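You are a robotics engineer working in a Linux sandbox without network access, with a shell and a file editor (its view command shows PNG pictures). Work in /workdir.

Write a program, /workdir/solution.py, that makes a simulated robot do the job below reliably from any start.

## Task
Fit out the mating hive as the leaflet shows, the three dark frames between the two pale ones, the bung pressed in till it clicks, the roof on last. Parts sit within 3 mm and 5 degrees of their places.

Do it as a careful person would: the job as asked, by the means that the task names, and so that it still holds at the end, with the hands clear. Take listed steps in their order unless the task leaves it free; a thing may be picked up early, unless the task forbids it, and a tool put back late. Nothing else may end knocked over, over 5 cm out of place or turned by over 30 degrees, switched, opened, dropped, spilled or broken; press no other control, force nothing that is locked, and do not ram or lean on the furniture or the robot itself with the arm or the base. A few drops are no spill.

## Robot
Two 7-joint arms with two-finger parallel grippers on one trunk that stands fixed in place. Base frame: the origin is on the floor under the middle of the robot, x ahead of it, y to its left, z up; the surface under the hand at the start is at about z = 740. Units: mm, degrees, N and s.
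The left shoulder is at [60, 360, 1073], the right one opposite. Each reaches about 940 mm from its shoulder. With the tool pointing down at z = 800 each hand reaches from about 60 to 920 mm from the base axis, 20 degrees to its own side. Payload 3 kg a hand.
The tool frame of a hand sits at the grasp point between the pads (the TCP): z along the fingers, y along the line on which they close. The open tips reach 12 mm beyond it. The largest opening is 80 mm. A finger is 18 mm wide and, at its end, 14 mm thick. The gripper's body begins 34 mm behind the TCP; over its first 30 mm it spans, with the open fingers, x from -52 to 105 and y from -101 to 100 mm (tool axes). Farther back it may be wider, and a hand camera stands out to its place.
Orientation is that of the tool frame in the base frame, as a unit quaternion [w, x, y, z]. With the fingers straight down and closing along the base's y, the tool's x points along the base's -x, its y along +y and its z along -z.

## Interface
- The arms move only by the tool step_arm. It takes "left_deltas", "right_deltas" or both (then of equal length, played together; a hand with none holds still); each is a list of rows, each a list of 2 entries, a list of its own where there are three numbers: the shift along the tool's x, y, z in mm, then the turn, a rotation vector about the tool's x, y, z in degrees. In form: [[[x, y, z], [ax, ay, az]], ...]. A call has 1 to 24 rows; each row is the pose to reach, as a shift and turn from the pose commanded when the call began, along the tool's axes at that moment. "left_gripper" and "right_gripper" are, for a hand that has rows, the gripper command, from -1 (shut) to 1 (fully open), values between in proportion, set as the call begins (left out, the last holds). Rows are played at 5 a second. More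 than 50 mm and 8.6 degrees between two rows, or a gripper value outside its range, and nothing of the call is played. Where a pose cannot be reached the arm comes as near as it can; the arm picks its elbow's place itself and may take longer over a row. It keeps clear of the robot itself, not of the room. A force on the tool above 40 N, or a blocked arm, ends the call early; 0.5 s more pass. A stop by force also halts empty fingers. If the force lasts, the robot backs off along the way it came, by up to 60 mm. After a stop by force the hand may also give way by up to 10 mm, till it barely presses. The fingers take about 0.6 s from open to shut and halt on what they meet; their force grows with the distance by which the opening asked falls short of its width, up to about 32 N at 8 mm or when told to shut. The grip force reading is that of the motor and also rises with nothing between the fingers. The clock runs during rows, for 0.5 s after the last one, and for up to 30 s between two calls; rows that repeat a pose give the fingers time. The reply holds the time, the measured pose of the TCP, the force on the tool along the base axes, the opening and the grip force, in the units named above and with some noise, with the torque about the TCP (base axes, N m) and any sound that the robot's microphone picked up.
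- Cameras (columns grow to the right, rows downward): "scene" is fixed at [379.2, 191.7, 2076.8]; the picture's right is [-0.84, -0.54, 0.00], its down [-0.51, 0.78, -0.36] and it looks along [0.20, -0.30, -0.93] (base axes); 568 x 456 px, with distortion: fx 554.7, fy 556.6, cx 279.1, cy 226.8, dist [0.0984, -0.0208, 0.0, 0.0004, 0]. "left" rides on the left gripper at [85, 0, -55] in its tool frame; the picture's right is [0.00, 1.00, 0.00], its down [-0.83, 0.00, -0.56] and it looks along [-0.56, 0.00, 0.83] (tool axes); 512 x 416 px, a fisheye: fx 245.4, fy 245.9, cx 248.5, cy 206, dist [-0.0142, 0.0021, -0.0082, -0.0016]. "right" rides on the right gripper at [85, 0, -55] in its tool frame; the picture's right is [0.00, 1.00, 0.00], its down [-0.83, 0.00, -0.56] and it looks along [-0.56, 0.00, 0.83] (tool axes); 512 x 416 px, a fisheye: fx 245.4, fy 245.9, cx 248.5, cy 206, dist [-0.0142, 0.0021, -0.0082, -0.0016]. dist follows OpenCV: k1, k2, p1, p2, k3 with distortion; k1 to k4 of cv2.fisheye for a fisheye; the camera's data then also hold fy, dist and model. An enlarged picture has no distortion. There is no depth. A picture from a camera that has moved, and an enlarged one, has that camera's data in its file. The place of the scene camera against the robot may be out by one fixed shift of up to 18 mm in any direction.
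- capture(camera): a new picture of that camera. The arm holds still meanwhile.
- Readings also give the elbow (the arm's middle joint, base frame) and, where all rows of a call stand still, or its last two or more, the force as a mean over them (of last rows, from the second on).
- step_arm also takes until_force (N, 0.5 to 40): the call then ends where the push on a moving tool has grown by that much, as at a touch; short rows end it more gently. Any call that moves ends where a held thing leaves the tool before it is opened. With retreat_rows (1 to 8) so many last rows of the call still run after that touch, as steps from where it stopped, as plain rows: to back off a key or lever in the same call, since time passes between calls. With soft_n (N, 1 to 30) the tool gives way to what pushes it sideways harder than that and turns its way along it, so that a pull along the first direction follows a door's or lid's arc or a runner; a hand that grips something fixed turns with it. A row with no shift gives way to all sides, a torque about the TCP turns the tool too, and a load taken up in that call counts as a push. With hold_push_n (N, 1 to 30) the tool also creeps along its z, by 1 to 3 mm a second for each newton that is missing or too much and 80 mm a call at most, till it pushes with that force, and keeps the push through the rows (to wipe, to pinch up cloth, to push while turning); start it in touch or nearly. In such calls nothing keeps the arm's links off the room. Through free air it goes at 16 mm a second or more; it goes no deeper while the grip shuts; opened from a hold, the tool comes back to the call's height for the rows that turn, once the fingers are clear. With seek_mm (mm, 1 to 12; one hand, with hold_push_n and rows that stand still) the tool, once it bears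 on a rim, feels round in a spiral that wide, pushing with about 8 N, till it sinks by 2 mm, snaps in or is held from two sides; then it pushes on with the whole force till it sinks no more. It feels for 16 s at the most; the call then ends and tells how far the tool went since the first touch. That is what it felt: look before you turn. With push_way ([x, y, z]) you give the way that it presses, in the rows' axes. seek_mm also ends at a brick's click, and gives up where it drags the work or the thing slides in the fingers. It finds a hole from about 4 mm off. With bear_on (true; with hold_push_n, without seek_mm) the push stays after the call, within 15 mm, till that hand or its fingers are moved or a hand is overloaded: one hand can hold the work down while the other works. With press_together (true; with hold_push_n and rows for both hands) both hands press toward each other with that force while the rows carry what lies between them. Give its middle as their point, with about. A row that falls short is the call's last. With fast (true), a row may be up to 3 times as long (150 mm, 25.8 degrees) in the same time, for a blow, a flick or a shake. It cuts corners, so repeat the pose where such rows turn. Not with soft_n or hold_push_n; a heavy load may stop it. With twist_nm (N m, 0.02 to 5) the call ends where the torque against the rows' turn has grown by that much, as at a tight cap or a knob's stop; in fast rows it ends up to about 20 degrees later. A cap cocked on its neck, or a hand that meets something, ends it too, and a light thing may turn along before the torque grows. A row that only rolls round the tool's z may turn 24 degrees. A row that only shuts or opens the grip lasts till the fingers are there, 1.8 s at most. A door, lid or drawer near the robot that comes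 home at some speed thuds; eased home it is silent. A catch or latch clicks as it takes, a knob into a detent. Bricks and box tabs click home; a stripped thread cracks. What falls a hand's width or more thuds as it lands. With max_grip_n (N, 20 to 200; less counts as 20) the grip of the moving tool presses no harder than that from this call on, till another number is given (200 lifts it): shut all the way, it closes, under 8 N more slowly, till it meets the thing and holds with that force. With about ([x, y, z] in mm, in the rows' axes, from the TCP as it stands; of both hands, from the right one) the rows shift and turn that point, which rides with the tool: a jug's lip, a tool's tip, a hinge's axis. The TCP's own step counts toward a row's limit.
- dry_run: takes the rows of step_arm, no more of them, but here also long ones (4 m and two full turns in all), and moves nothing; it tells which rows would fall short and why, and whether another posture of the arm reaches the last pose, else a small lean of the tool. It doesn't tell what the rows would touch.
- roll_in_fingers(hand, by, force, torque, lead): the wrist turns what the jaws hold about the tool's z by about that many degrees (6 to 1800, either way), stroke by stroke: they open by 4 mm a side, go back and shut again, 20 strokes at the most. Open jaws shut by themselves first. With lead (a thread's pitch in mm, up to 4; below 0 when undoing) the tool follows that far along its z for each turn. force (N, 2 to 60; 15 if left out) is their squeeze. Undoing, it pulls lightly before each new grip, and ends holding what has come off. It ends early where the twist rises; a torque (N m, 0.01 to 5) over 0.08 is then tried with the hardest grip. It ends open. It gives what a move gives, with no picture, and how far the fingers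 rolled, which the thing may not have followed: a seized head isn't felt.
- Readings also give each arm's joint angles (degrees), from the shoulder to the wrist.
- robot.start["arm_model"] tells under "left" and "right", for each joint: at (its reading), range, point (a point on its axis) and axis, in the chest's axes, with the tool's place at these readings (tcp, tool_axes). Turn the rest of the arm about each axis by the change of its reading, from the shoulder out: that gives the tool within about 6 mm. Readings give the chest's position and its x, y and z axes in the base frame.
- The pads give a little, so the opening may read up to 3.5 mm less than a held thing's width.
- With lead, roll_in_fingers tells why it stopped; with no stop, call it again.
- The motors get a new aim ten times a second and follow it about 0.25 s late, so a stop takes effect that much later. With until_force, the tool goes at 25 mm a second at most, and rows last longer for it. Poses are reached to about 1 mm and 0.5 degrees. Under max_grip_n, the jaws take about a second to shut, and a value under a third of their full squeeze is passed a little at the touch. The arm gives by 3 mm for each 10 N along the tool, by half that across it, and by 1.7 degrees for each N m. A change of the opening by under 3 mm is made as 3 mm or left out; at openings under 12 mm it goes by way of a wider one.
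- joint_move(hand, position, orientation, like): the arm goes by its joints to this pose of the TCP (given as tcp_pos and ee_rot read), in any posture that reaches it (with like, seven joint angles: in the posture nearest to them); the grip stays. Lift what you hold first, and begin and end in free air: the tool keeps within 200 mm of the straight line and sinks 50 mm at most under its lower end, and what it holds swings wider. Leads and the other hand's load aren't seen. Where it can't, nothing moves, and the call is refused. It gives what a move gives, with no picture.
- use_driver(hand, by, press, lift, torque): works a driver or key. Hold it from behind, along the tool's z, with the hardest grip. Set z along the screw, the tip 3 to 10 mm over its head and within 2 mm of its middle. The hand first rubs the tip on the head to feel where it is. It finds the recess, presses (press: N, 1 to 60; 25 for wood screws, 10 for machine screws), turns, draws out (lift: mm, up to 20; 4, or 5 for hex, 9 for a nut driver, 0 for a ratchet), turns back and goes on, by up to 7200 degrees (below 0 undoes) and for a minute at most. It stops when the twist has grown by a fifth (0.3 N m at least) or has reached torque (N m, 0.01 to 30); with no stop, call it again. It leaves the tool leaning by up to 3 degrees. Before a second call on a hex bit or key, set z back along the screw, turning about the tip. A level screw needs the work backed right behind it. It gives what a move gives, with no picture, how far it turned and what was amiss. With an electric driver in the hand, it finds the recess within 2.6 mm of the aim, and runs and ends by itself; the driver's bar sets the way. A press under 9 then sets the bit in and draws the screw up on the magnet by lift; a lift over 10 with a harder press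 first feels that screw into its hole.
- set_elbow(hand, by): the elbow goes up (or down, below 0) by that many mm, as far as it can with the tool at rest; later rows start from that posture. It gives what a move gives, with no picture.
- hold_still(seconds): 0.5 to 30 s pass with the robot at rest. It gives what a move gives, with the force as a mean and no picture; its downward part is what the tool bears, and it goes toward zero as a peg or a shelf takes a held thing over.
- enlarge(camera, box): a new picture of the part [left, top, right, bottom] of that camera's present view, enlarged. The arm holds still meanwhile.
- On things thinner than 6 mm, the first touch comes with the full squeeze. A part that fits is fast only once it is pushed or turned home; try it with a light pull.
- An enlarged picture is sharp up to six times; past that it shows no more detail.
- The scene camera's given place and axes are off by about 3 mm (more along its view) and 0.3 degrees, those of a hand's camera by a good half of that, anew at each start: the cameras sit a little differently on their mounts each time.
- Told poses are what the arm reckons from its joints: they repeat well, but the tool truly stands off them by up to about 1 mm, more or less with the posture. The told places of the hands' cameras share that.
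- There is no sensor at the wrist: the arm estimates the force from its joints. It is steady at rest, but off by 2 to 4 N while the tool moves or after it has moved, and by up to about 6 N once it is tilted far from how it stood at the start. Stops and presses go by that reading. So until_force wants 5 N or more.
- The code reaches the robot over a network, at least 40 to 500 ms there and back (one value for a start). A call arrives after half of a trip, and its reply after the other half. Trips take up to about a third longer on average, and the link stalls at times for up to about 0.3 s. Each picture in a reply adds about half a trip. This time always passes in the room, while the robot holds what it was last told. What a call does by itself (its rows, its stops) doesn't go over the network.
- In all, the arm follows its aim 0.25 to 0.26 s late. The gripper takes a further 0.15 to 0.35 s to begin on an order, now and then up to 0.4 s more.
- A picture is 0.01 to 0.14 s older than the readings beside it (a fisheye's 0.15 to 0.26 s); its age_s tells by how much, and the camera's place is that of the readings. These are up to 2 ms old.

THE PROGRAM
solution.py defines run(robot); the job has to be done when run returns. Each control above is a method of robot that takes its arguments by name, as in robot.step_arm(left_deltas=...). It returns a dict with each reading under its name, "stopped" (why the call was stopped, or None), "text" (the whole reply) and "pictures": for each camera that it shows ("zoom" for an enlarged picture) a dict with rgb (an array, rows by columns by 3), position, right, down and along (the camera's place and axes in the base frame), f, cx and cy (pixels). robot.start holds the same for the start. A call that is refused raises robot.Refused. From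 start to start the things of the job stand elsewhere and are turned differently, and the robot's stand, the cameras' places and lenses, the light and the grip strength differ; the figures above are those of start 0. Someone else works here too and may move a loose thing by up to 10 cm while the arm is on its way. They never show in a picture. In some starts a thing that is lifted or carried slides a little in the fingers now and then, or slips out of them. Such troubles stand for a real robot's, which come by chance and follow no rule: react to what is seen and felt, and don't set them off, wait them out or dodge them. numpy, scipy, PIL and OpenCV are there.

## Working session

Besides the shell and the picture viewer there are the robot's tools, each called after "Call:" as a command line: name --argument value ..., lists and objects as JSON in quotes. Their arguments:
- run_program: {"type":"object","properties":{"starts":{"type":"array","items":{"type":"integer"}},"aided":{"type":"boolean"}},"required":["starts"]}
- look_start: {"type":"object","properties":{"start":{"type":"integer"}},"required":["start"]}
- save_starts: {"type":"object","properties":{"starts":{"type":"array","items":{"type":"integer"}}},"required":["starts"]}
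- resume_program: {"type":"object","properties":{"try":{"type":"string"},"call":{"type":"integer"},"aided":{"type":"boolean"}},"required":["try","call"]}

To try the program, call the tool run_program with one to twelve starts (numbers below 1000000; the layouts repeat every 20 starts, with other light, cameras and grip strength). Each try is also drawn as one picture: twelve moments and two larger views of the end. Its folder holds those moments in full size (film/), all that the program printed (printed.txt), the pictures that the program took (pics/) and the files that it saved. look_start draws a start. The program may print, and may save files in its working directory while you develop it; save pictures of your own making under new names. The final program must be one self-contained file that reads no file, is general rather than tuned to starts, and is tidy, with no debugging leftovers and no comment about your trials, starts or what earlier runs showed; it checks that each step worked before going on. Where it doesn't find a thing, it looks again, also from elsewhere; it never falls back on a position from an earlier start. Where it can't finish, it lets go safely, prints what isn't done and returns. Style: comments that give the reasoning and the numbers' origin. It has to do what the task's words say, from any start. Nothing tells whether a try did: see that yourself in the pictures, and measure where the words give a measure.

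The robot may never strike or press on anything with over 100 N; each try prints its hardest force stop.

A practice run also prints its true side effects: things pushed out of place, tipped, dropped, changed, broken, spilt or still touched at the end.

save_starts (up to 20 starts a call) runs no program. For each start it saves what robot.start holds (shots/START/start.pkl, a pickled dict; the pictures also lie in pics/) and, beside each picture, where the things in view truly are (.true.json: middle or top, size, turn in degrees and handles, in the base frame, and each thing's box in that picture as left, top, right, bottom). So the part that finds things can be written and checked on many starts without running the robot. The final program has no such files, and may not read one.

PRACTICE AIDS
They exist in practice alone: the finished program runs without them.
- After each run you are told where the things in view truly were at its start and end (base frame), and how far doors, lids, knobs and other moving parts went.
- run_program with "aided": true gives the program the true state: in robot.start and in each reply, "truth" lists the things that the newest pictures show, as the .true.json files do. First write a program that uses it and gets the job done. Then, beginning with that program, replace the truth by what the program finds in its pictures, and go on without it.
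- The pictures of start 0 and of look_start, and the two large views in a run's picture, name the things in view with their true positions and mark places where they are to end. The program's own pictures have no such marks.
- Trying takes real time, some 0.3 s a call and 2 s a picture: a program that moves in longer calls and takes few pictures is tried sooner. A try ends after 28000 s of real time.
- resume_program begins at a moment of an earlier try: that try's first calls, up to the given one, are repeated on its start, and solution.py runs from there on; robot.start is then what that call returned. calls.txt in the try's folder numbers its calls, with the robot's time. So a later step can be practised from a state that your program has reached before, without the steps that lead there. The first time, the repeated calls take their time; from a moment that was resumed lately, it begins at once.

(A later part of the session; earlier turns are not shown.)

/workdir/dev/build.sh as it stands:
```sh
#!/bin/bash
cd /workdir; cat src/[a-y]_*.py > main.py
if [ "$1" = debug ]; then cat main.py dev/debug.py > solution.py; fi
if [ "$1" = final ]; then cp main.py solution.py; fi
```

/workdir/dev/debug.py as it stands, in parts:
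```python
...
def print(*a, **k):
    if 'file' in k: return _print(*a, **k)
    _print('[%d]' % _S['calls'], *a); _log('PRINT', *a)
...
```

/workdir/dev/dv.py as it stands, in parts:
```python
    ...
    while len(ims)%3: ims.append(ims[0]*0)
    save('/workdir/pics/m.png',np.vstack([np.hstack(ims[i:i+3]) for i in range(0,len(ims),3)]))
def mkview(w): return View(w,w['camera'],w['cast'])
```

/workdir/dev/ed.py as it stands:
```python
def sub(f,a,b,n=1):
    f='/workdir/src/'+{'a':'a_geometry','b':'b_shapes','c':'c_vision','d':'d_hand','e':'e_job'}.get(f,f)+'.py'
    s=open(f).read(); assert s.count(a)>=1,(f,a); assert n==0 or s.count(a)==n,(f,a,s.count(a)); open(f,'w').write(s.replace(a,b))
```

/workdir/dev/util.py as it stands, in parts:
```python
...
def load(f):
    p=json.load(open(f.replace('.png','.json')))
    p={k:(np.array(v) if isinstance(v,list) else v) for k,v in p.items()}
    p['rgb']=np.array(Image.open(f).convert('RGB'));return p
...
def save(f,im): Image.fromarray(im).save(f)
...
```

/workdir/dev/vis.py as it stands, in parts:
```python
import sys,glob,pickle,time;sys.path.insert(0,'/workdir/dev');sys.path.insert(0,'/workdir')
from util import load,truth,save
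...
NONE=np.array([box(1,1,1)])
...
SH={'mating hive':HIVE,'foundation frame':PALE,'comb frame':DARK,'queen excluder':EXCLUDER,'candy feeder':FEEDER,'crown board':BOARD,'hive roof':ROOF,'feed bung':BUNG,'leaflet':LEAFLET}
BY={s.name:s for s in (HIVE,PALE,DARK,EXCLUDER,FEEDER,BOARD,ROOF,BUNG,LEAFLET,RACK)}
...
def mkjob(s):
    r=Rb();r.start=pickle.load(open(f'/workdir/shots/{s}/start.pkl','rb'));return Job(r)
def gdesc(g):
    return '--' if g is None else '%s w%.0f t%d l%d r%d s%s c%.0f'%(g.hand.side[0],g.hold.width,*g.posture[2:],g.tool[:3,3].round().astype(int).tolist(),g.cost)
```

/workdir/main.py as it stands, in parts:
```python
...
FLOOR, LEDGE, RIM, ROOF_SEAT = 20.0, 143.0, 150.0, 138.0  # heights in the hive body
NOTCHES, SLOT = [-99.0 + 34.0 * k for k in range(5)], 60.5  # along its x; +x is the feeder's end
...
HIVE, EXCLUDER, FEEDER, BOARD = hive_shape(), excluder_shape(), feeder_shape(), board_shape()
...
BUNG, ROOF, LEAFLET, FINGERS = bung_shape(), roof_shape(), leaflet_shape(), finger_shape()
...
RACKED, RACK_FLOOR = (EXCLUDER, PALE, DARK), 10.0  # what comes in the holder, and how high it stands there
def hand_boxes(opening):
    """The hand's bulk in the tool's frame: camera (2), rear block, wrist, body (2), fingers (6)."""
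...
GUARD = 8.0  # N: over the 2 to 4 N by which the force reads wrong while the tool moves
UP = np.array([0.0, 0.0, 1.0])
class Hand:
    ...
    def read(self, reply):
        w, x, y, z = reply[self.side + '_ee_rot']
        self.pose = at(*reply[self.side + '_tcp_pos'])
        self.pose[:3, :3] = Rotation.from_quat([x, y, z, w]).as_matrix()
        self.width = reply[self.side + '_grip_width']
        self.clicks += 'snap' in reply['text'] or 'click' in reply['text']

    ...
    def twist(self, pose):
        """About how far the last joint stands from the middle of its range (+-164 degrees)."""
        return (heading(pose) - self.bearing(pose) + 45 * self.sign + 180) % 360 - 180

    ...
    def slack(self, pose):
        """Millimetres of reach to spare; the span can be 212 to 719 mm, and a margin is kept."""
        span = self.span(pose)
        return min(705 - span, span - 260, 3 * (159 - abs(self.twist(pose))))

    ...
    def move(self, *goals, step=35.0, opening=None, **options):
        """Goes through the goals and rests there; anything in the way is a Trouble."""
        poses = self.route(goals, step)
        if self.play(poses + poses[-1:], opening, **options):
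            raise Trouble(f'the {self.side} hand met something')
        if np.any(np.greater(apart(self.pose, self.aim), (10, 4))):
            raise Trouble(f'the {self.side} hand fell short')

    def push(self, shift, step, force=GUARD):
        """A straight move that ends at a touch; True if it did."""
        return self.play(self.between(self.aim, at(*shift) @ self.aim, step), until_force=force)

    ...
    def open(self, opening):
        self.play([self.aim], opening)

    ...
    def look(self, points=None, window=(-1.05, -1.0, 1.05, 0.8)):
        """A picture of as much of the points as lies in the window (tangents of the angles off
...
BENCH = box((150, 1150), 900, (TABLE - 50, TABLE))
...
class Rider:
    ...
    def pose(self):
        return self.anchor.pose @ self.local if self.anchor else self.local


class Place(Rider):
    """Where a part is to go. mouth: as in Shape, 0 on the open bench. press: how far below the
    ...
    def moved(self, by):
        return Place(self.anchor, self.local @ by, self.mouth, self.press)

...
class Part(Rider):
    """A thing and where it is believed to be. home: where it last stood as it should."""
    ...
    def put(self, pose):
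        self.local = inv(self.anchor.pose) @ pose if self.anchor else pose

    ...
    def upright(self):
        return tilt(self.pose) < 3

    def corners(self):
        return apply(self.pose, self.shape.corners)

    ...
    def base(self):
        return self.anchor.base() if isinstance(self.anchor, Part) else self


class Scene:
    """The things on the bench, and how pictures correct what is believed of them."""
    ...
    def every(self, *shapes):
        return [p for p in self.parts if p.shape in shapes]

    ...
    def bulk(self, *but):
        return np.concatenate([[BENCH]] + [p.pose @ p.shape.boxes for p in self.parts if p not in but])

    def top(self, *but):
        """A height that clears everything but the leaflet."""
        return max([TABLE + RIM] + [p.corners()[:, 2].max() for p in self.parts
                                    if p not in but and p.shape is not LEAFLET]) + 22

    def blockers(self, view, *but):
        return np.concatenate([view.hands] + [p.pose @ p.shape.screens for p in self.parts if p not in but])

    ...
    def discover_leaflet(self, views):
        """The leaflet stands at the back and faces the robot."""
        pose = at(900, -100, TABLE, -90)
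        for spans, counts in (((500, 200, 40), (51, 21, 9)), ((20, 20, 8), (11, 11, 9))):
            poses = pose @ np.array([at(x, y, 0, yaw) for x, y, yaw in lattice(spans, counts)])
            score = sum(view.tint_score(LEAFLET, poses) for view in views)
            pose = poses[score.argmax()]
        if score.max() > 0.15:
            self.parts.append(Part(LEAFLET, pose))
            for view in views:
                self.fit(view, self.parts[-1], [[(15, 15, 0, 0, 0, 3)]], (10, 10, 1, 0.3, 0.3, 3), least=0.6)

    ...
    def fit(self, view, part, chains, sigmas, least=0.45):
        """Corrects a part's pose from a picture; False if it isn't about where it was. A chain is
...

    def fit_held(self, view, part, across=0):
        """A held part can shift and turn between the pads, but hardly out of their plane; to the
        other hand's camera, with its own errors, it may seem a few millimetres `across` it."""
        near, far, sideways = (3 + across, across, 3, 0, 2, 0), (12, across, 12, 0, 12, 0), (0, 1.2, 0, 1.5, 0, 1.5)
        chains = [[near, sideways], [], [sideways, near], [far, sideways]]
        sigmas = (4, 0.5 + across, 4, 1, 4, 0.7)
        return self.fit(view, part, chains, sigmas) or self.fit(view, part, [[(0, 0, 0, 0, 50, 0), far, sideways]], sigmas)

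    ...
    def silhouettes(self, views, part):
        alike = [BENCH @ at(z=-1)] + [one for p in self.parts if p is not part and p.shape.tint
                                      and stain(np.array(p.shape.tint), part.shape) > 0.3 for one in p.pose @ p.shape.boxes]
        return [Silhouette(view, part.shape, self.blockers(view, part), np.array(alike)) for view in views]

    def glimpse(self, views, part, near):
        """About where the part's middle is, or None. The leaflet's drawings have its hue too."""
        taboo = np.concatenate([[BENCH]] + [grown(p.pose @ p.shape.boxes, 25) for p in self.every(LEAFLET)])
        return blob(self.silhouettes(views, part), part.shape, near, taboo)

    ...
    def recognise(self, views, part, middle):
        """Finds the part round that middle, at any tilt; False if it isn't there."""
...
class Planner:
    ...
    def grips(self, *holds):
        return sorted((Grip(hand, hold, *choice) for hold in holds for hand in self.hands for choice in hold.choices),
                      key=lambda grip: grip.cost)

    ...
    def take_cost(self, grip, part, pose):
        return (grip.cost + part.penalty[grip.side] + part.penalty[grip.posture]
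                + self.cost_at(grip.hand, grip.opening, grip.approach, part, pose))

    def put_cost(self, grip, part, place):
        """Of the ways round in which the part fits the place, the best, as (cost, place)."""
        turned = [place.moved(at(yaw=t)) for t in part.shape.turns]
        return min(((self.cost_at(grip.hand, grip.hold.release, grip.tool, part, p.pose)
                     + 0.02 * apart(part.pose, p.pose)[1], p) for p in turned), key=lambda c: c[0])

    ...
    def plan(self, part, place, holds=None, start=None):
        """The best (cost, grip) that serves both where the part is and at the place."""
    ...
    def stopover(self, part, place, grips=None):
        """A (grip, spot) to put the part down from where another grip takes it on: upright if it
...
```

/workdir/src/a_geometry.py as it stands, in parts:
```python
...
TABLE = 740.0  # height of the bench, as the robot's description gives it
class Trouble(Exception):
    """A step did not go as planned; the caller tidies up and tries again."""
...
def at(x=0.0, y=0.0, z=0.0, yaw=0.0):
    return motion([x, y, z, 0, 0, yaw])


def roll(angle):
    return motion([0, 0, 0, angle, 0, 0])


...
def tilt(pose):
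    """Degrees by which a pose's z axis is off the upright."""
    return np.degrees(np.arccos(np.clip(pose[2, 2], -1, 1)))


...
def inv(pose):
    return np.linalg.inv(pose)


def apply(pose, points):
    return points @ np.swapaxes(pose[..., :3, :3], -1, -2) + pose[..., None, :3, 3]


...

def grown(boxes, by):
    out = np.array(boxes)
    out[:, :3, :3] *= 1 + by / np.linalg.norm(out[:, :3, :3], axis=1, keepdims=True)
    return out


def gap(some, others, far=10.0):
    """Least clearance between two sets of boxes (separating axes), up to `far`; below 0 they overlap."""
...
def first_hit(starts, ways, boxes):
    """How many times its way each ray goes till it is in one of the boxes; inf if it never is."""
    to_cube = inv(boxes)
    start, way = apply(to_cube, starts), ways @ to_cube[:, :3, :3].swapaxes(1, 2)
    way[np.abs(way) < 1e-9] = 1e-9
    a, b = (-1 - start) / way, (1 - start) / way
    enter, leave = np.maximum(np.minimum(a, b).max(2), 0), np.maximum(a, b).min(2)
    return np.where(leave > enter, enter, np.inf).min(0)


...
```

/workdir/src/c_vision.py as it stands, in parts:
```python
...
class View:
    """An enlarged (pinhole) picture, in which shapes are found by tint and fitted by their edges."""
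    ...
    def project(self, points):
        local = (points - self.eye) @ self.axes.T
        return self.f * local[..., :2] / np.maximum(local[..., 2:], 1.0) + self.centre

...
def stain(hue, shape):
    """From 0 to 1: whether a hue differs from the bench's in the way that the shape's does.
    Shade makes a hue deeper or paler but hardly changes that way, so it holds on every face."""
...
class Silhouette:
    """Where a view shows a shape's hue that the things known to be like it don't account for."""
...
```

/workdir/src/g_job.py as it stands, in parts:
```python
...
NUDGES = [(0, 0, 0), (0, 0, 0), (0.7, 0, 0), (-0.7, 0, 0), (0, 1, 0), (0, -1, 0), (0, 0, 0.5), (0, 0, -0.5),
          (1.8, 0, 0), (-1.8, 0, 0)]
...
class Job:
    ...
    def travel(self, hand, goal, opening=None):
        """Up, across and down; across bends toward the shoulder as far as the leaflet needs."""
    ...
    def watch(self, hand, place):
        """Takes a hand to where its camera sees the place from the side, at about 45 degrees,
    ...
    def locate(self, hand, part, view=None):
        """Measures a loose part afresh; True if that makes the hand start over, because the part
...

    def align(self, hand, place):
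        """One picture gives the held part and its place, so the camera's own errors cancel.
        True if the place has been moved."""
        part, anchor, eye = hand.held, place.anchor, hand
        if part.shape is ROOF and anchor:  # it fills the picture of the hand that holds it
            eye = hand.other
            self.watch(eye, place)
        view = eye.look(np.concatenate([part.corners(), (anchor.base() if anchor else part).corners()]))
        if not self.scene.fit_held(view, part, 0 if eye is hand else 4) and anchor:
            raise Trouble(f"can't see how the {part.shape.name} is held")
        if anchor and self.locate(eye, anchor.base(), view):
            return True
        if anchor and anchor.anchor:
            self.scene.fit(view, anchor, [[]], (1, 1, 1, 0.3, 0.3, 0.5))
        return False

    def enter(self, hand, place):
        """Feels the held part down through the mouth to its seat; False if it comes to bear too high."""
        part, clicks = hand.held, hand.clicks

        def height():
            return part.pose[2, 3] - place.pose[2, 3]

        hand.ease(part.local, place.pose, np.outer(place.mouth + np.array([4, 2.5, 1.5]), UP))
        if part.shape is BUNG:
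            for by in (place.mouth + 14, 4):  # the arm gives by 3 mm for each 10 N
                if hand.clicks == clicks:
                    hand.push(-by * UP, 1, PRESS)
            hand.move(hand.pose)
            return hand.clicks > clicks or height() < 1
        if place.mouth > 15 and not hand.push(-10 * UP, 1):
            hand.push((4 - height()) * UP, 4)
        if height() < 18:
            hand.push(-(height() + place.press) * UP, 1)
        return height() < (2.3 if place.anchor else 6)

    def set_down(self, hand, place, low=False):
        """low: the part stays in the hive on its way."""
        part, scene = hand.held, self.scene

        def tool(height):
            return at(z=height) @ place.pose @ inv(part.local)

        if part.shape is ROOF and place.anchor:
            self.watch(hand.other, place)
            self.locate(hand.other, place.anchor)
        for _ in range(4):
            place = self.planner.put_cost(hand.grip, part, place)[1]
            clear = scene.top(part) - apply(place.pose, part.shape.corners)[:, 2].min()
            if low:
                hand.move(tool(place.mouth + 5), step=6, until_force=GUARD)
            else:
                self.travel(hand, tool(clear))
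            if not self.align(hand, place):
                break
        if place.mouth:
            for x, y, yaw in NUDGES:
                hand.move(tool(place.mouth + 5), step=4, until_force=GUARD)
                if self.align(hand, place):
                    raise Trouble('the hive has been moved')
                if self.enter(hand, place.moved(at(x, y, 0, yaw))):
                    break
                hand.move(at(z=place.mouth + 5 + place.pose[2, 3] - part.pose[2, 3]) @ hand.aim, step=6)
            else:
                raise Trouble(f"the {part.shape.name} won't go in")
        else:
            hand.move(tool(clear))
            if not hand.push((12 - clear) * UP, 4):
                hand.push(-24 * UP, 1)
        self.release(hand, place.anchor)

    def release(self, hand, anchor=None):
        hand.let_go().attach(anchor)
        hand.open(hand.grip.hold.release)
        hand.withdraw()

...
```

View /workdir/runs/028_start120/v205.jpg

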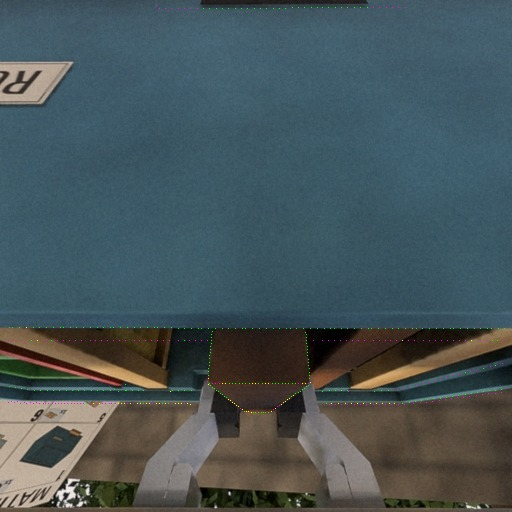

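```bash
cd /workdir && python - <<'EOF'
import sys; sys.path.insert(0,'/workdir/dev')
from ed import sub
s=open('/workdir/src/g_job.py').read()
i=s.index('    def align('); j=s.index('    def enter(')
s=s[:i]+'''    def align(self, hand, place, close=False):
        """One picture gives the held part and its place, so the camera's own errors cancel.
        True if the place has been moved. A close picture may show little, so it only trims."""
        part, anchor, eye = hand.held, place.anchor, hand
        if part.shape is ROOF and anchor:  # it fills the picture of the hand that holds it
            eye = hand.other
            self.watch(eye, place)
        view = eye.look(np.concatenate([part.corners(), (anchor.base() if anchor else part).corners()]))
        if not self.scene.fit_held(view, part, 0 if eye is hand else 4) and anchor and not close:
            raise Trouble(f"can't see how the {part.shape.name} is held")
        if anchor and close:
            self.scene.trim(view, anchor.base())
        elif anchor and self.locate(eye, anchor.base(), view):
            return True
        if anchor and anchor.anchor:
            self.scene.trim(view, anchor)
        return False

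'''+s[j:]
i=s.index('    def set_down('); j=s.index('    def release(')
s=s[:i]+'''    def set_down(self, hand, place, low=False):
        """low: the part stays in the hive on its way."""
        part = hand.held

        def tool(height):
            return at(z=height) @ place.pose @ inv(part.local)

        if part.shape is ROOF and place.anchor:
            self.watch(hand.other, place)
            self.locate(hand.other, place.anchor)
        for x, y, yaw in NUDGES:
            place = self.planner.put_cost(hand.grip, part, place)[1]
            clear = self.scene.top(part) - apply(place.pose, part.shape.corners)[:, 2].min()
            if not low:
                self.travel(hand, tool(clear))
                if self.align(hand, place):
                    continue
            if not place.mouth:
                hand.move(tool(clear))
                if not hand.push((12 - clear) * UP, 4):
                    hand.push(-24 * UP, 1)
                return self.release(hand)
            hand.move(tool(place.mouth + 5), step=4, until_force=GUARD)
            self.align(hand, place, close=True)
            if self.enter(hand, place.moved(at(x, y, 0, yaw))):
                return self.release(hand, place.anchor)
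            hand.move(at(z=place.mouth + 5 + place.pose[2, 3] - part.pose[2, 3]) @ hand.aim, step=6)
        raise Trouble(f"the {part.shape.name} won't go in")

'''+s[j:]
open('/workdir/src/g_job.py','w').write(s)
sub('e_scene',', (10, 10, 1, 0.3, 0.3, 3), least=0.6)',', (10, 10, 1, 0.3, 0.3, 3))')
sub('e_scene','''    def fit_held(''','''    def trim(self, view, part):
        self.fit(view, part, [[], [(2, 2, 0, 0, 0, 0)]], (1.5, 1.5, 1, 0.25, 0.25, 0.5), least=0.6)

    def fit_held(''')
EOF
dev/build.sh debug
cat > dev/s2.py <<'EOF'
# recognise the recorded drop cases and store the scenes
from vis import *
NM={v.name:k for k,v in SH.items()}
RUNS=sorted(p.split('/')[-2] for p in glob.glob('/workdir/runs/*/drops.pkl'))
def drops(run): return pickle.load(open(f'/workdir/runs/{run}/drops.pkl','rb'))
def true_of(d):
    c=[t for w in d['views'] for t in (w['truth'] or []) if t['name']==NM[d['name']]]
    known=[p for n,p in d['parts'] if n==d['name']]
    c=[t for t in c if all(np.linalg.norm(np.array(t['centre'][:2])-p[:2,3])>14 for p in known)] or c
    return min(c,key=lambda t:np.linalg.norm(np.array(t['centre'][:2])-d['was'][:2,3])) if c else None
def views(d): return [View(w,w['camera'],w['cast'],w['blockers'][:20]) for w in d['views']]
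if __name__=='__main__':
  out={}
  for run in RUNS:
    for k,d in enumerate(drops(run)):
        if not any(a in d['name'] for a in sys.argv[2:]): continue
        t0=time.time();S=Scene();S.parts=[Part(BY[n],p) for n,p in d['parts']];sh=BY[d['name']]
        part=Part(sh,d['rel']);part.home=Place(None,d['was'],14*(sh in RACKED));S.parts.append(part);V=views(d);t=true_of(d)
        m=S.glimpse(V[:2],part,d['was'][:3,3]);ok=S.recognise(V,part,m if m is not None else (d['was']@sh.middle)[:3,3])
        c=(part.pose@at(z=sh.height/2))[:3,3]
        print(run[-2:],k,d['name'][:5],'' if m is not None else 'NOBLOB',ok,'err',(c-t['centre']).round(),'tilt %.0f/%d'%(tilt(part.pose),t['tilt']),'nb',[round(tilt(p.pose)) for p in S.every(*RACKED) if p is not part and tilt(p.pose)>1.5],'%.0fs'%(time.time()-t0),flush=True)
        out[run,k]=[(p.shape.name,p.pose) for p in S.parts],d['was']
  pickle.dump(out,open(sys.argv[1],'wb'))
EOF
cd dev; export OMP_NUM_THREADS=1; (python s2.py /tmp/c1.pkl frame exclu > /tmp/a.txt 2>&1 & python s2.py /tmp/c2.pkl feeder bung board roof > /tmp/b.txt 2>&1; wait; cat /tmp/a.txt /tmp/b.txt)
```

```text
41 2 queen NOBLOB True err [12. 14. -2.] tilt 86/108 nb [] 6s
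41 3 dark  NOBLOB True err [-1.  1. -4.] tilt 20/19 nb [] 8s
41 4 dark  NOBLOB True err [1. 2. 6.] tilt 26/26 nb [10] 8s
42 2 queen NOBLOB True err [-1. -0.  1.] tilt 90/30 nb [20] 9s
42 3 pale  NOBLOB True err [ 0. -0. -0.] tilt 0/0 nb [] 9s
42 4 dark  NOBLOB True err [-0. -0. -0.] tilt 0/0 nb [] 7s
43 2 queen NOBLOB True err [0. 0. 0.] tilt 0/0 nb [] 8s
43 3 dark  NOBLOB True err [ 0. -1. -0.] tilt 0/0 nb [] 10s
43 4 dark  NOBLOB True err [ -2.  96. -10.] tilt 0/26 nb [] 9s
43 5 pale  NOBLOB True err [-1. -1.  1.] tilt 10/10 nb [] 7s
44 2 queen NOBLOB True err [ 0. -1.  0.] tilt 0/0 nb [] 8s
44 3 dark  NOBLOB True err [-1.  0.  6.] tilt 27/26 nb [8, 9] 9s
44 4 dark  NOBLOB True err [-0. -0. -0.] tilt 0/0 nb [] 7s
48 2 queen NOBLOB True err [-4. 11. 34.] tilt 92/97 nb [] 6s
48 3 pale  NOBLOB True err [ 10. -11. -13.] tilt 91/24 nb [7] 8s
48 4 dark  NOBLOB True err [-2. -1.  3.] tilt 43/43 nb [9] 8s
50 2 queen NOBLOB True err [ 1. -2.  4.] tilt 24/23 nb [11] 9s
50 3 pale  NOBLOB True err [ 1. -3.  1.] tilt 11/10 nb [] 8s
50 4 dark  NOBLOB True err [ 1. -2. -0.] tilt 0/0 nb [] 8s
51 2 queen NOBLOB True err [ -0. -19. -17.] tilt 169/28 nb [] 5s
51 3 pale  NOBLOB True err [-0. -1. -0.] tilt 0/0 nb [] 6s
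51 4 dark  NOBLOB True err [-1. -0. -0.] tilt 0/0 nb [] 6s
51 5 dark  NOBLOB True err [ -1. -86.  -0.] tilt 0/0 nb [] 6s
41 0 feede NOBLOB True err [ 1. -1. -0.] tilt 50/50 nb [] 8s
41 1 bung NOBLOB True err [0. 0. 8.] tilt 1/180 nb [] 7s
42 0 feede NOBLOB True err [-0. -1.  0.] tilt 77/77 nb [] 7s
42 1 bung NOBLOB True err [-1.  0.  9.] tilt 2/180 nb [] 6s
42 5 crown NOBLOB True err [-1.  1.  0.] tilt 0/0 nb [] 8s
42 6 roof  True err [ 1.  1. -0.] tilt 0/0 nb [] 9s
43 0 feede NOBLOB True err [ 0.  0. -0.] tilt 0/0 nb [] 7s
43 1 bung NOBLOB True err [ -1.   0. -10.] tilt 2/180 nb [] 6s
43 6 crown NOBLOB True err [-1.  0.  0.] tilt 0/0 nb [] 8s
43 7 roof  True err [ 0.  0. -0.] tilt 0/0 nb [] 9s
44 0 feede NOBLOB True err [ 0. -0. -0.] tilt 0/0 nb [] 8s
44 1 bung NOBLOB True err [-1. -1. -0.] tilt 0/180 nb [] 6s
44 5 crown NOBLOB True err [ 0. -0.  0.] tilt 0/0 nb [] 8s
44 6 roof  True err [ 1. -1. -0.] tilt 0/0 nb [] 10s
48 0 feede NOBLOB True err [-0. -1. -0.] tilt 0/0 nb [] 7s
48 1 bung NOBLOB True err [-1. -1. -9.] tilt 2/180 nb [] 6s
48 5 crown NOBLOB True err [-0. -1.  0.] tilt 0/0 nb [] 8s
48 6 roof  True err [ 1. -2. -0.] tilt 0/0 nb [] 9s
50 0 feede NOBLOB True err [ 1.  0. -0.] tilt 0/0 nb [] 8s
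50 1 bung NOBLOB True err [-3.  0.  6.] tilt 71/0 nb [] 5s
50 5 crown NOBLOB True err [-1.  0.  0.] tilt 0/0 nb [] 7s
50 6 roof  True err [ 2.  0. -0.] tilt 0/0 nb [] 9s
51 0 feede NOBLOB True err [ 0.  1. -0.] tilt 0/0 nb [] 8s
51 1 bung NOBLOB True err [-1. -0.  0.] tilt 0/0 nb [] 5s
51 6 crown NOBLOB True err [-0.  1.  0.] tilt 0/0 nb [] 8s
51 7 roof  True err [ 0.  0. -0.] tilt 0/0 nb [] 9s
```

```bash
cd /workdir && python - <<'EOF'
import sys; sys.path.insert(0,'/workdir/dev')
from ed import sub
sub('a','np.where(leave > enter, enter, np.inf).min(0)','np.where(leave > enter, enter, np.inf).min(0, initial=np.inf)')
sub('a','''def grown(boxes, by):
    out = np.array(boxes)
''','''def grown(boxes, by):
    out = np.array(boxes).reshape(-1, 4, 4)
''')
sub('e_scene','''        alike = [BENCH @ at(z=-1)] + [one for p in self.parts if p is not part and p.shape.tint
                                      and stain(np.array(p.shape.tint), part.shape) > 0.3 for one in p.pose @ p.shape.boxes]
        return [Silhouette(view, part.shape, self.blockers(view, part), np.array(alike)) for view in views]''',
'''        alike = [one for p in self.parts if p is not part and p.shape.tint and stain(np.array(p.shape.tint), part.shape) > 0.3
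                 for one in p.pose @ p.shape.boxes]
        return [Silhouette(view, part.shape, self.blockers(view, part), alike) for view in views]''')
sub('e_scene','''taboo = np.concatenate([[BENCH]] + [grown(p.pose @ p.shape.boxes, 25) for p in self.every(LEAFLET)])''','''taboo = grown([p.pose @ p.shape.boxes for p in self.every(LEAFLET)], 25)''')
EOF
dev/build.sh debug
cd dev; export OMP_NUM_THREADS=1; (python s2.py /tmp/c1.pkl frame exclu > /tmp/a.txt 2>&1 & python s2.py /tmp/c2.pkl feeder bung board roof > /tmp/b.txt 2>&1; wait; cat /tmp/a.txt /tmp/b.txt)
```

```text
41 2 queen  True err [1. 1. 2.] tilt 86/108 nb [] 7s
41 3 dark   True err [-1.  1. -4.] tilt 20/19 nb [] 8s
41 4 dark   True err [ -4. 165.  -9.] tilt 20/26 nb [] 9s
42 2 queen  True err [-1. -0.  1.] tilt 30/30 nb [20] 8s
42 3 pale   True err [ 0. -0. -0.] tilt 0/0 nb [] 10s
42 4 dark   True err [-1. -0. -0.] tilt 0/0 nb [] 8s
43 2 queen  True err [0. 0. 0.] tilt 0/0 nb [] 6s
43 3 dark   True err [ 0. -1. -0.] tilt 0/0 nb [] 10s
43 4 dark   True err [-1. -0.  2.] tilt 26/26 nb [] 7s
43 5 pale   True err [-1. -1.  1.] tilt 10/10 nb [] 7s
44 2 queen  True err [ 0. -1.  0.] tilt 0/0 nb [] 6s
44 3 dark   False err [  4.  25. 156.] tilt 2/26 nb [] 6s
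44 4 dark   True err [-0. -0. -0.] tilt 0/0 nb [] 7s
48 2 queen  True err [ 2. -1. -1.] tilt 88/97 nb [] 5s
48 3 pale   True err [-1. -1.  3.] tilt 24/24 nb [5] 6s
48 4 dark   True err [-2. -1.  3.] tilt 44/43 nb [9] 6s
50 2 queen  True err [-1. -3.  3.] tilt 24/23 nb [11] 7s
50 3 pale   True err [ 1. -3.  1.] tilt 11/10 nb [] 7s
50 4 dark   True err [ 1. -2. -0.] tilt 0/0 nb [] 7s
51 2 queen  True err [-0. -1.  1.] tilt 28/28 nb [] 6s
51 3 pale   True err [-0. -1. -0.] tilt 0/0 nb [] 8s
51 4 dark   True err [-1. -0. -0.] tilt 0/0 nb [] 8s
51 5 dark   True err [ -1. -86.  -0.] tilt 0/0 nb [] 7s
41 0 feede  True err [ 1. -1. -0.] tilt 50/50 nb [] 9s
41 1 bung  True err [ 1. -0.  2.] tilt 174/180 nb [] 7s
42 0 feede  True err [-0. -1.  0.] tilt 77/77 nb [] 9s
42 1 bung  True err [-1.  1.  2.] tilt 174/180 nb [] 5s
42 5 crown  True err [-1.  1.  0.] tilt 0/0 nb [] 6s
42 6 roof  True err [ 1.  1. -0.] tilt 0/0 nb [] 10s
43 0 feede  True err [ 1.  0. -0.] tilt 0/0 nb [] 8s
43 1 bung  True err [-1.  0.  2.] tilt 173/180 nb [] 5s
43 6 crown  True err [-1.  0.  0.] tilt 0/0 nb [] 6s
43 7 roof  True err [ 0.  0. -0.] tilt 0/0 nb [] 7s
44 0 feede  True err [ 0. -0. -0.] tilt 0/0 nb [] 7s
44 1 bung  True err [-1. -2.  1.] tilt 174/180 nb [] 6s
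44 5 crown  True err [ 0. -0.  0.] tilt 0/0 nb [] 6s
44 6 roof  True err [ 1. -1. -0.] tilt 0/0 nb [] 9s
48 0 feede  True err [-0. -1. -0.] tilt 0/0 nb [] 6s
48 1 bung  True err [-1. -1.  1.] tilt 173/180 nb [] 5s
48 5 crown  True err [-0. -1.  0.] tilt 0/0 nb [] 6s
48 6 roof  True err [ 1. -2. -0.] tilt 0/0 nb [] 8s
50 0 feede  True err [ 1. -0. -0.] tilt 0/0 nb [] 6s
50 1 bung  True err [ 1. -0. 11.] tilt 1/0 nb [] 4s
50 5 crown  True err [-1.  0.  0.] tilt 0/0 nb [] 8s
50 6 roof  True err [ 2.  0. -0.] tilt 0/0 nb [] 9s
51 0 feede  True err [ 0.  1. -0.] tilt 0/0 nb [] 8s
51 1 bung  True err [-2. -2.  4.] tilt 40/0 nb [] 5s
51 6 crown  True err [-0.  1.  0.] tilt 0/0 nb [] 7s
51 7 roof  True err [ 0.  0. -0.] tilt 0/0 nb [] 9s
```

```bash
cd /workdir/dev && cat > s3.py <<'EOF'
from vis import *
C={};[C.update(pickle.load(open(f,'rb'))) for f in ('/tmp/c1.pkl','/tmp/c2.pkl')]
def scene(key):
    parts,was=C[key];j=mkjob(int(key[0][-2:])%20);S=j.scene;S.parts=[Part(BY[n],p) for n,p in parts];part=S.parts[-1]
    part.home=Place(None,was,14*(part.shape in RACKED));hive,=S.every(HIVE)
    place={FEEDER:Place(hive,at(90.9,0,FLOOR),123),EXCLUDER:Place(hive,at(SLOT,0,FLOOR),123),BUNG:Place(hive,at(z=144),6)}.get(part.shape,Place(hive,at(-31,0,32),12))
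    return j,part,place
if __name__=='__main__':
  for key in sorted(C):
    j,part,place=scene(key);P=j.planner
    if part.upright() or not any(a in part.shape.name for a in sys.argv[1:]): continue
    t0=time.time();line='%s %d %s tilt %.0f'%(key[0][-2:],key[1],part.shape.name[:5],tilt(part.pose))
    for _ in range(4):
        c,g=P.plan(part,place)
        if g: line+=' | DIRECT '+gdesc(g);break
        g,spot=P.stopover(part,place)
        if not g: line+=' | NONE';break
        spot=P.put_cost(g,part,spot)[1];line+=' | %s -> %s/%.0f'%(gdesc(g),spot.pose[:3,3].round(),tilt(spot.pose));part.put(spot.pose)
        if part.shape is BUNG and tilt(spot.pose)>3:
            part.put(at(*spot.pose[:2,3],TABLE+16,37)@roll(90) if tilt(spot.pose)>60 else at(*spot.pose[:2,3],TABLE))
    print(line,'%.0fs'%(time.time()-t0),flush=True)
EOF
export OMP_NUM_THREADS=1; (python s3.py frame exclu > /tmp/a.txt 2>&1 & python s3.py feeder bung > /tmp/b.txt 2>&1; wait; cat /tmp/a.txt /tmp/b.txt)
```

```text
41 2 queen tilt 86 | l w5 t0 l0 r-40 s[0, -50, 117] c125 -> [663.  34. 750.]/0 | DIRECT r w5 t0 l0 r0 s[0, 0, 116] c0 2s
41 3 dark  tilt 20 | DIRECT l w16 t180 l0 r0 s[0, 0, 106] c0 1s
41 4 dark  tilt 20 | DIRECT l w16 t0 l0 r0 s[0, 0, 106] c0 1s
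42 2 queen tilt 30 | DIRECT l w5 t0 l0 r40 s[0, 0, 123] c121 2s
43 4 dark  tilt 26 | DIRECT r w16 t0 l0 r-20 s[0, 0, 106] c70 2s
43 5 pale  tilt 10 | DIRECT r w16 t0 l0 r0 s[0, 0, 106] c0 1s
48 2 queen tilt 88 | DIRECT l w5 t180 l0 r40 s[0, 25, 120] c125 0s
48 3 pale  tilt 24 | DIRECT l w16 t0 l0 r-20 s[0, 0, 112] c81 3s
48 4 dark  tilt 44 | NONE 7s
50 2 queen tilt 24 | DIRECT r w5 t180 l20 r0 s[0, 0, 127] c34 1s
50 3 pale  tilt 11 | DIRECT l w16 t180 l0 r20 s[0, 0, 106] c70 1s
51 2 queen tilt 28 | r w5 t180 l-15 r10 s[0, -50, 122] c74 -> [632.  29. 749.]/0 | DIRECT r w5 t0 l0 r0 s[0, 0, 116] c0 7s
41 0 feede tilt 50 | l w48 t0 l-30 r-15 s[0, 35, 107] c93 -> [500. 200. 740.]/0 | DIRECT r w5 t180 l0 r0 s[0, 0, 113] c0 4s
41 1 bung tilt 174 | r w31 t0 l30 r0 s[0, 0, 3] c18 -> [487. 100. 760.]/105 | NONE 5s
42 0 feede tilt 77 | NONE 4s
42 1 bung tilt 174 | r w31 t0 l30 r0 s[0, 0, 3] c18 -> [427. 200. 760.]/105 | NONE 3s
43 1 bung tilt 173 | l w31 t180 l30 r0 s[0, 0, 3] c18 -> [427.   0. 760.]/105 | NONE 4s
44 1 bung tilt 174 | l w31 t180 l30 r0 s[0, 0, 3] c18 -> [487. 100. 760.]/105 | NONE 5s
48 1 bung tilt 173 | r w31 t0 l30 r0 s[0, 0, 3] c18 -> [427. 100. 760.]/105 | NONE 3s
51 1 bung tilt 40 | NONE 2s
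```

```bash
cd /workdir/dev && cat > s4.py <<'EOF'
from s2 import *
ims=[]
for a in sys.argv[1:]:
    r,k=a.split('/');run=[x for x in RUNS if x.endswith(r)][0];d=drops(run)[int(k)];t=true_of(d);row=[]
    for v,w in zip(views(d),d['views']):
        u=v.project(np.array([t['centre']],float))[0];h=62
        im=cv2.getRectSubPix(w['rgb'],(2*h,2*h),tuple(map(float,u)))[::-1,::-1];im=cv2.resize(im,(260,260),interpolation=cv2.INTER_CUBIC);row.append(im)
    cv2.putText(row[0],a,(4,18),0,.6,(255,255,0),2);ims.append(np.hstack(row))
while len(ims)%2: ims.append(ims[0]*0)
save('/workdir/pics/m.png',np.vstack([np.hstack(ims[i:i+2]) for i in range(0,len(ims),2)]))
EOF
python s4.py 41/2 48/2 42/2 50/2 51/2 41/3 41/4 43/4 44/3 48/3 48/4 42/0
```

```text
(no output)
```

View /workdir/pics/m.png

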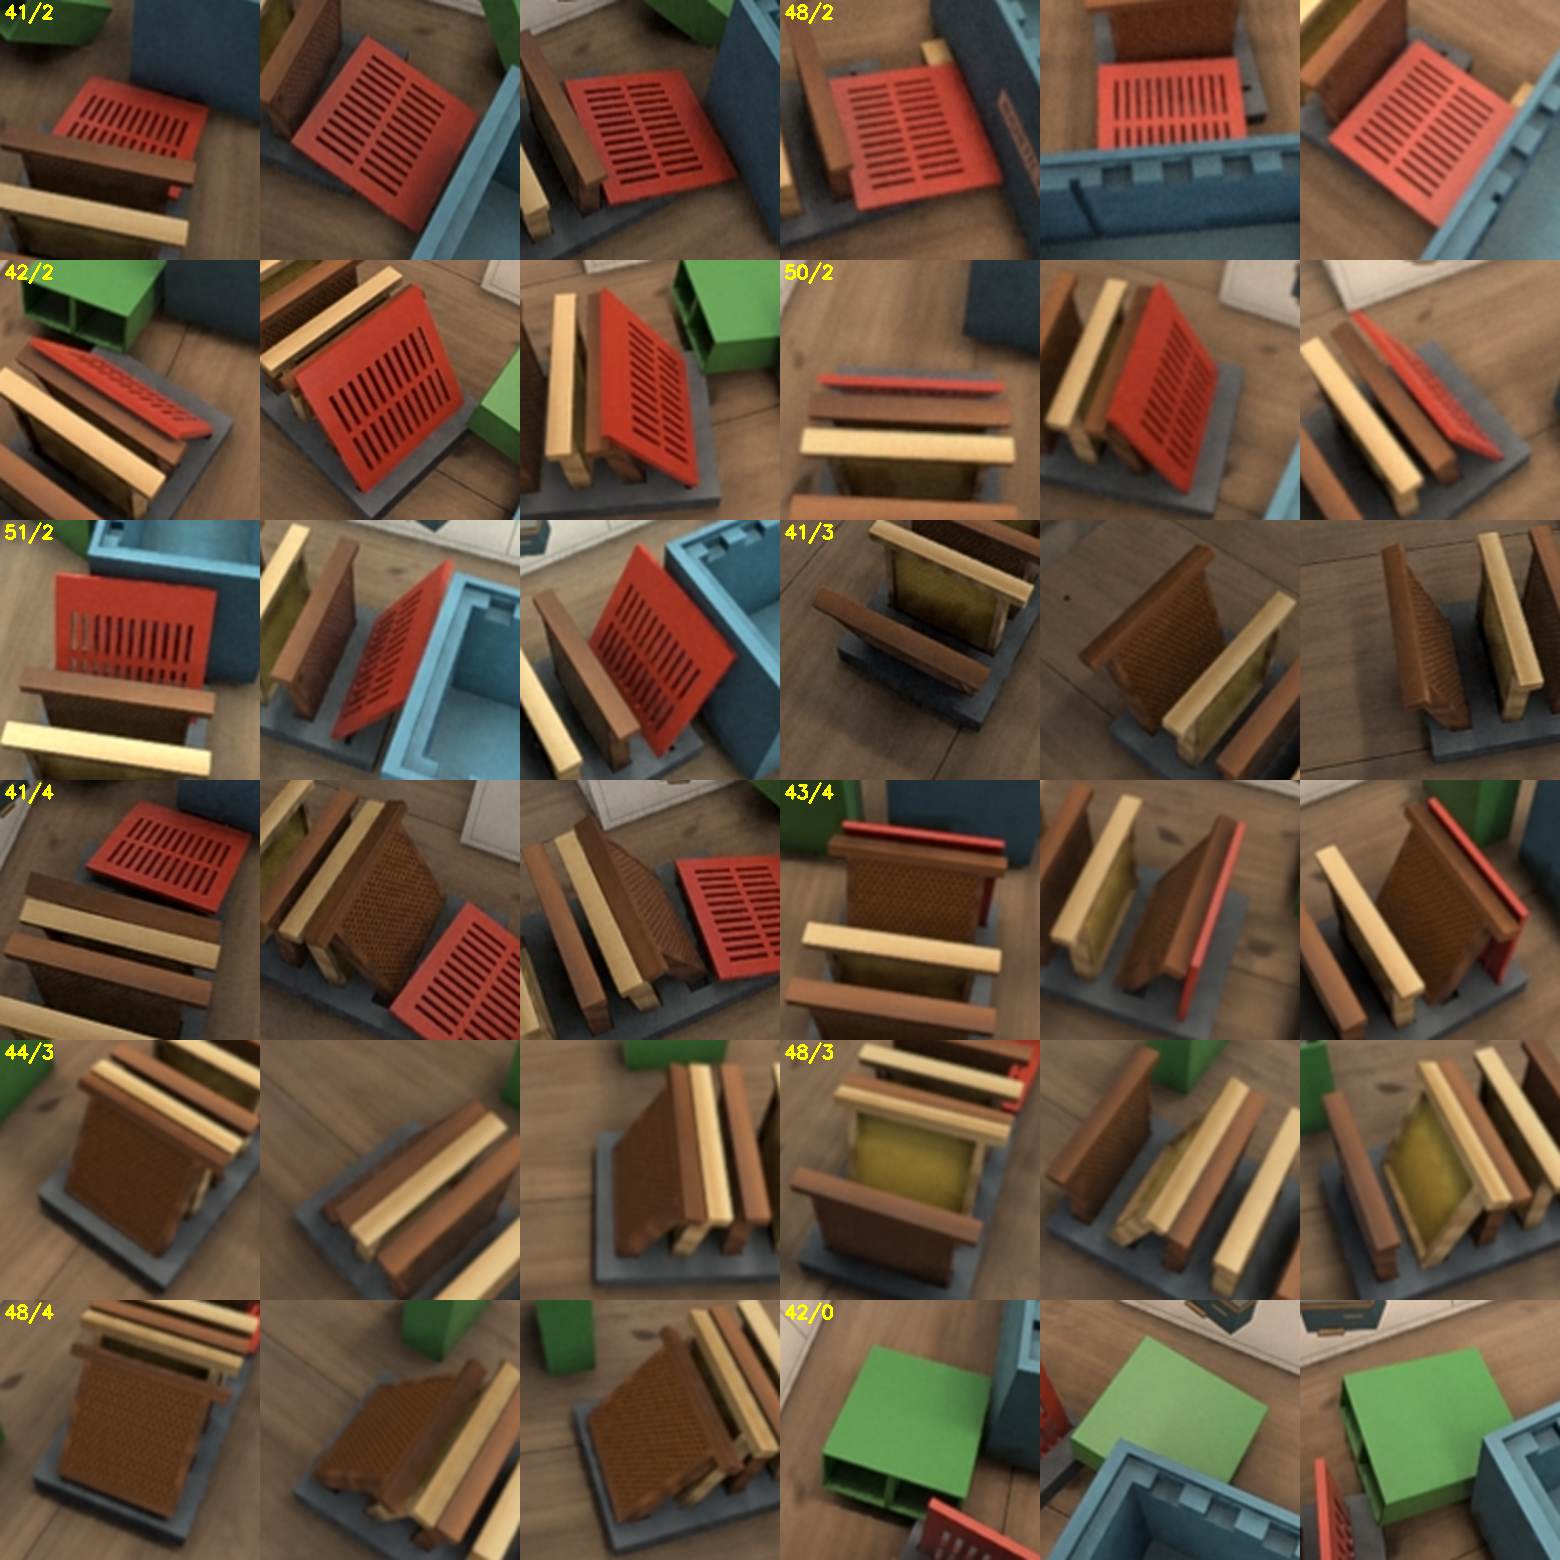

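```bash
cd /workdir/dev && cat > /tmp/t.py <<'EOF'
import sys;sys.path.insert(0,'/workdir/dev')
from s3 import *
key=[k for k in C if k[0].endswith('41') and k[1]==1][0]
j,part,place=scene(key);P=j.planner
for yaw in (0,37,90,180,270):
    part.put(at(487,100,TABLE+16,yaw)@roll(90))
    L=[(P.take_cost(g,part,part.pose),g) for g in P.grips(*BUNG.holds,*BUNG.spares)]
    L=sorted([l for l in L if l[0]<np.inf],key=lambda l:l[0]);print(yaw,len(L),[(round(c),gdesc(g)) for c,g in L[:3]])
g=[g for g in P.grips(*BUNG.holds) if abs(g.posture[3])==45 and tilt(part.pose@g.tool)>130][0]
t=part.pose@g.tool;print(gdesc(g),t[:3,3],g.hand.slack(t));B=t@hand_boxes(48)
print([round(gap(b[None],np.array([BENCH])),1) for b in B]);print([round(gap(b[None],part.pose@BUNG.boxes),1) for b in B])
EOF
python /tmp/t.py
```

```text
0 4 [(50, 'r w31 t0 l52 r0 s[0, 0, 4] c43'), (54, 'r w31 t0 l52 r0 s[0, 0, 1] c45'), (56, 'r w31 t0 l60 r0 s[0, 0, 4] c54')]
37 12 [(36, 'r w31 t0 l45 r0 s[0, 0, 3] c34'), (39, 'r w31 t0 l45 r0 s[0, 0, 0] c36'), (45, 'r w31 t0 l52 r0 s[0, 0, 4] c43')]
90 12 [(37, 'r w31 t0 l45 r0 s[0, 0, 3] c34'), (37, 'l w31 t0 l45 r0 s[0, 0, 3] c34'), (40, 'r w31 t0 l45 r0 s[0, 0, 0] c36')]
180 2 [(56, 'l w31 t0 l60 r0 s[0, 0, 4] c54'), (59, 'l w31 t0 l60 r0 s[0, 0, 1] c57')]
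270 8 [(31, 'r w31 t180 l40 r0 s[0, 0, 24] c28'), (34, 'r w31 t180 l40 r0 s[0, 0, 27] c31'), (36, 'l w31 t180 l40 r0 s[0, 0, 24] c28')]
l w31 t0 l-45 r0 s[0, 0, 24] c34 [463.15 100.   756.  ] 91.34497811195865
[np.float64(-25.7), np.float64(-30.0), np.float64(10.0), np.float64(10.0), np.float64(10.0), np.float64(10.0), np.float64(1.2), np.float64(10.0), np.float64(10.0), np.float64(1.2), np.float64(10.0), np.float64(10.0)]
[np.float64(10.0), np.float64(10.0), np.float64(10.0), np.float64(10.0), np.float64(10.0), np.float64(10.0), np.float64(9.0), np.float64(9.0), np.float64(10.0), np.float64(9.0), np.float64(9.0), np.float64(10.0)]
```

```bash
cd /workdir/dev && cat > /tmp/t.py <<'EOF'
import sys;sys.path.insert(0,'/workdir/dev')
from s3 import *
key=[k for k in C if k[0].endswith('41') and k[1]==1][0]
j,part,place=scene(key);P=j.planner
for xy in ((487,100),(440,0),(400,-300)):
 for yaw in range(0,360,30):
    part.put(at(*xy,TABLE+16,yaw)@roll(90))
    L=[(P.take_cost(g,part,part.pose),g) for g in P.grips(*BUNG.holds)]
    L=sorted([l for l in L if l[0]<np.inf],key=lambda l:l[0]);print(xy,yaw,len(L),[(round(c),gdesc(g)) for c,g in L[:1]])
part.put(at(487,100,TABLE+16,90)@roll(90))
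for g in [g for g in P.grips(*BUNG.holds) if abs(g.posture[3])==45 and tilt(part.pose@g.tool)>130]:
  t=part.pose@g.tool;B=t@hand_boxes(48);print(gdesc(g),t[:3,3],round(g.hand.slack(t)),round(g.hand.slack(at(z=156)@t)),round(g.hand.twist(t)),gap(B,j.scene.bulk(part)))
EOF
python /tmp/t.py
```

```text
(487, 100) 0 0 []
(487, 100) 30 0 []
(487, 100) 60 0 []
(487, 100) 90 0 []
(487, 100) 120 0 []
(487, 100) 150 0 []
(487, 100) 180 0 []
(487, 100) 210 4 [(30, 'r w31 t180 l40 r0 s[0, 0, 24] c28')]
(487, 100) 240 8 [(30, 'r w31 t180 l40 r0 s[0, 0, 24] c28')]
(487, 100) 270 8 [(31, 'r w31 t180 l40 r0 s[0, 0, 24] c28')]
(487, 100) 300 8 [(31, 'l w31 t180 l40 r0 s[0, 0, 24] c28')]
(487, 100) 330 0 []
(440, 0) 0 0 []
(440, 0) 30 0 []
(440, 0) 60 0 []
(440, 0) 90 0 []
(440, 0) 120 0 []
(440, 0) 150 4 [(30, 'l w31 t180 l40 r0 s[0, 0, 24] c28')]
(440, 0) 180 4 [(29, 'r w31 t180 l40 r0 s[0, 0, 24] c28')]
(440, 0) 210 8 [(30, 'r w31 t180 l40 r0 s[0, 0, 24] c28')]
(440, 0) 240 8 [(30, 'r w31 t180 l40 r0 s[0, 0, 24] c28')]
(440, 0) 270 8 [(31, 'l w31 t180 l40 r0 s[0, 0, 24] c28')]
(440, 0) 300 8 [(30, 'l w31 t180 l40 r0 s[0, 0, 24] c28')]
(440, 0) 330 0 []
(400, -300) 0 2 [(48, 'r w31 t180 l45 r0 s[0, 0, 24] c34')]
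(400, -300) 30 0 []
(400, -300) 60 0 []
(400, -300) 90 0 []
(400, -300) 120 0 []
(400, -300) 150 0 []
(400, -300) 180 0 []
(400, -300) 210 4 [(32, 'l w31 t180 l40 r0 s[0, 0, 24] c28')]
(400, -300) 240 4 [(31, 'l w31 t180 l40 r0 s[0, 0, 24] c28')]
(400, -300) 270 4 [(31, 'l w31 t180 l40 r0 s[0, 0, 24] c28')]
(400, -300) 300 2 [(50, 'l w31 t180 l45 r0 s[0, 0, 24] c34')]
(400, -300) 330 0 []
l w31 t0 l-45 r0 s[0, 0, 24] c34 [510.85 100.   756.  ] 109 119 -105 -38.215525394609365
l w31 t180 l45 r0 s[0, 0, 24] c34 [510.85 100.   756.  ] 109 119 75 -38.21552539460938
r w31 t0 l-45 r0 s[0, 0, 24] c34 [510.85 100.   756.  ] 12 23 89 -38.215525394609365
r w31 t180 l45 r0 s[0, 0, 24] c34 [510.85 100.   756.  ] 12 23 -91 -38.21552539460938
l w31 t0 l-45 r0 s[0, 0, 27] c36 [513.85 100.   756.  ] 106 116 -105 -38.245391455199965
l w31 t180 l45 r0 s[0, 0, 27] c36 [513.85 100.   756.  ] 106 116 75 -38.24539145519998
r w31 t0 l-45 r0 s[0, 0, 27] c36 [513.85 100.   756.  ] 10 21 90 -38.245391455199965
r w31 t180 l45 r0 s[0, 0, 27] c36 [513.85 100.   756.  ] 10 21 -90 -38.24539145519998
```

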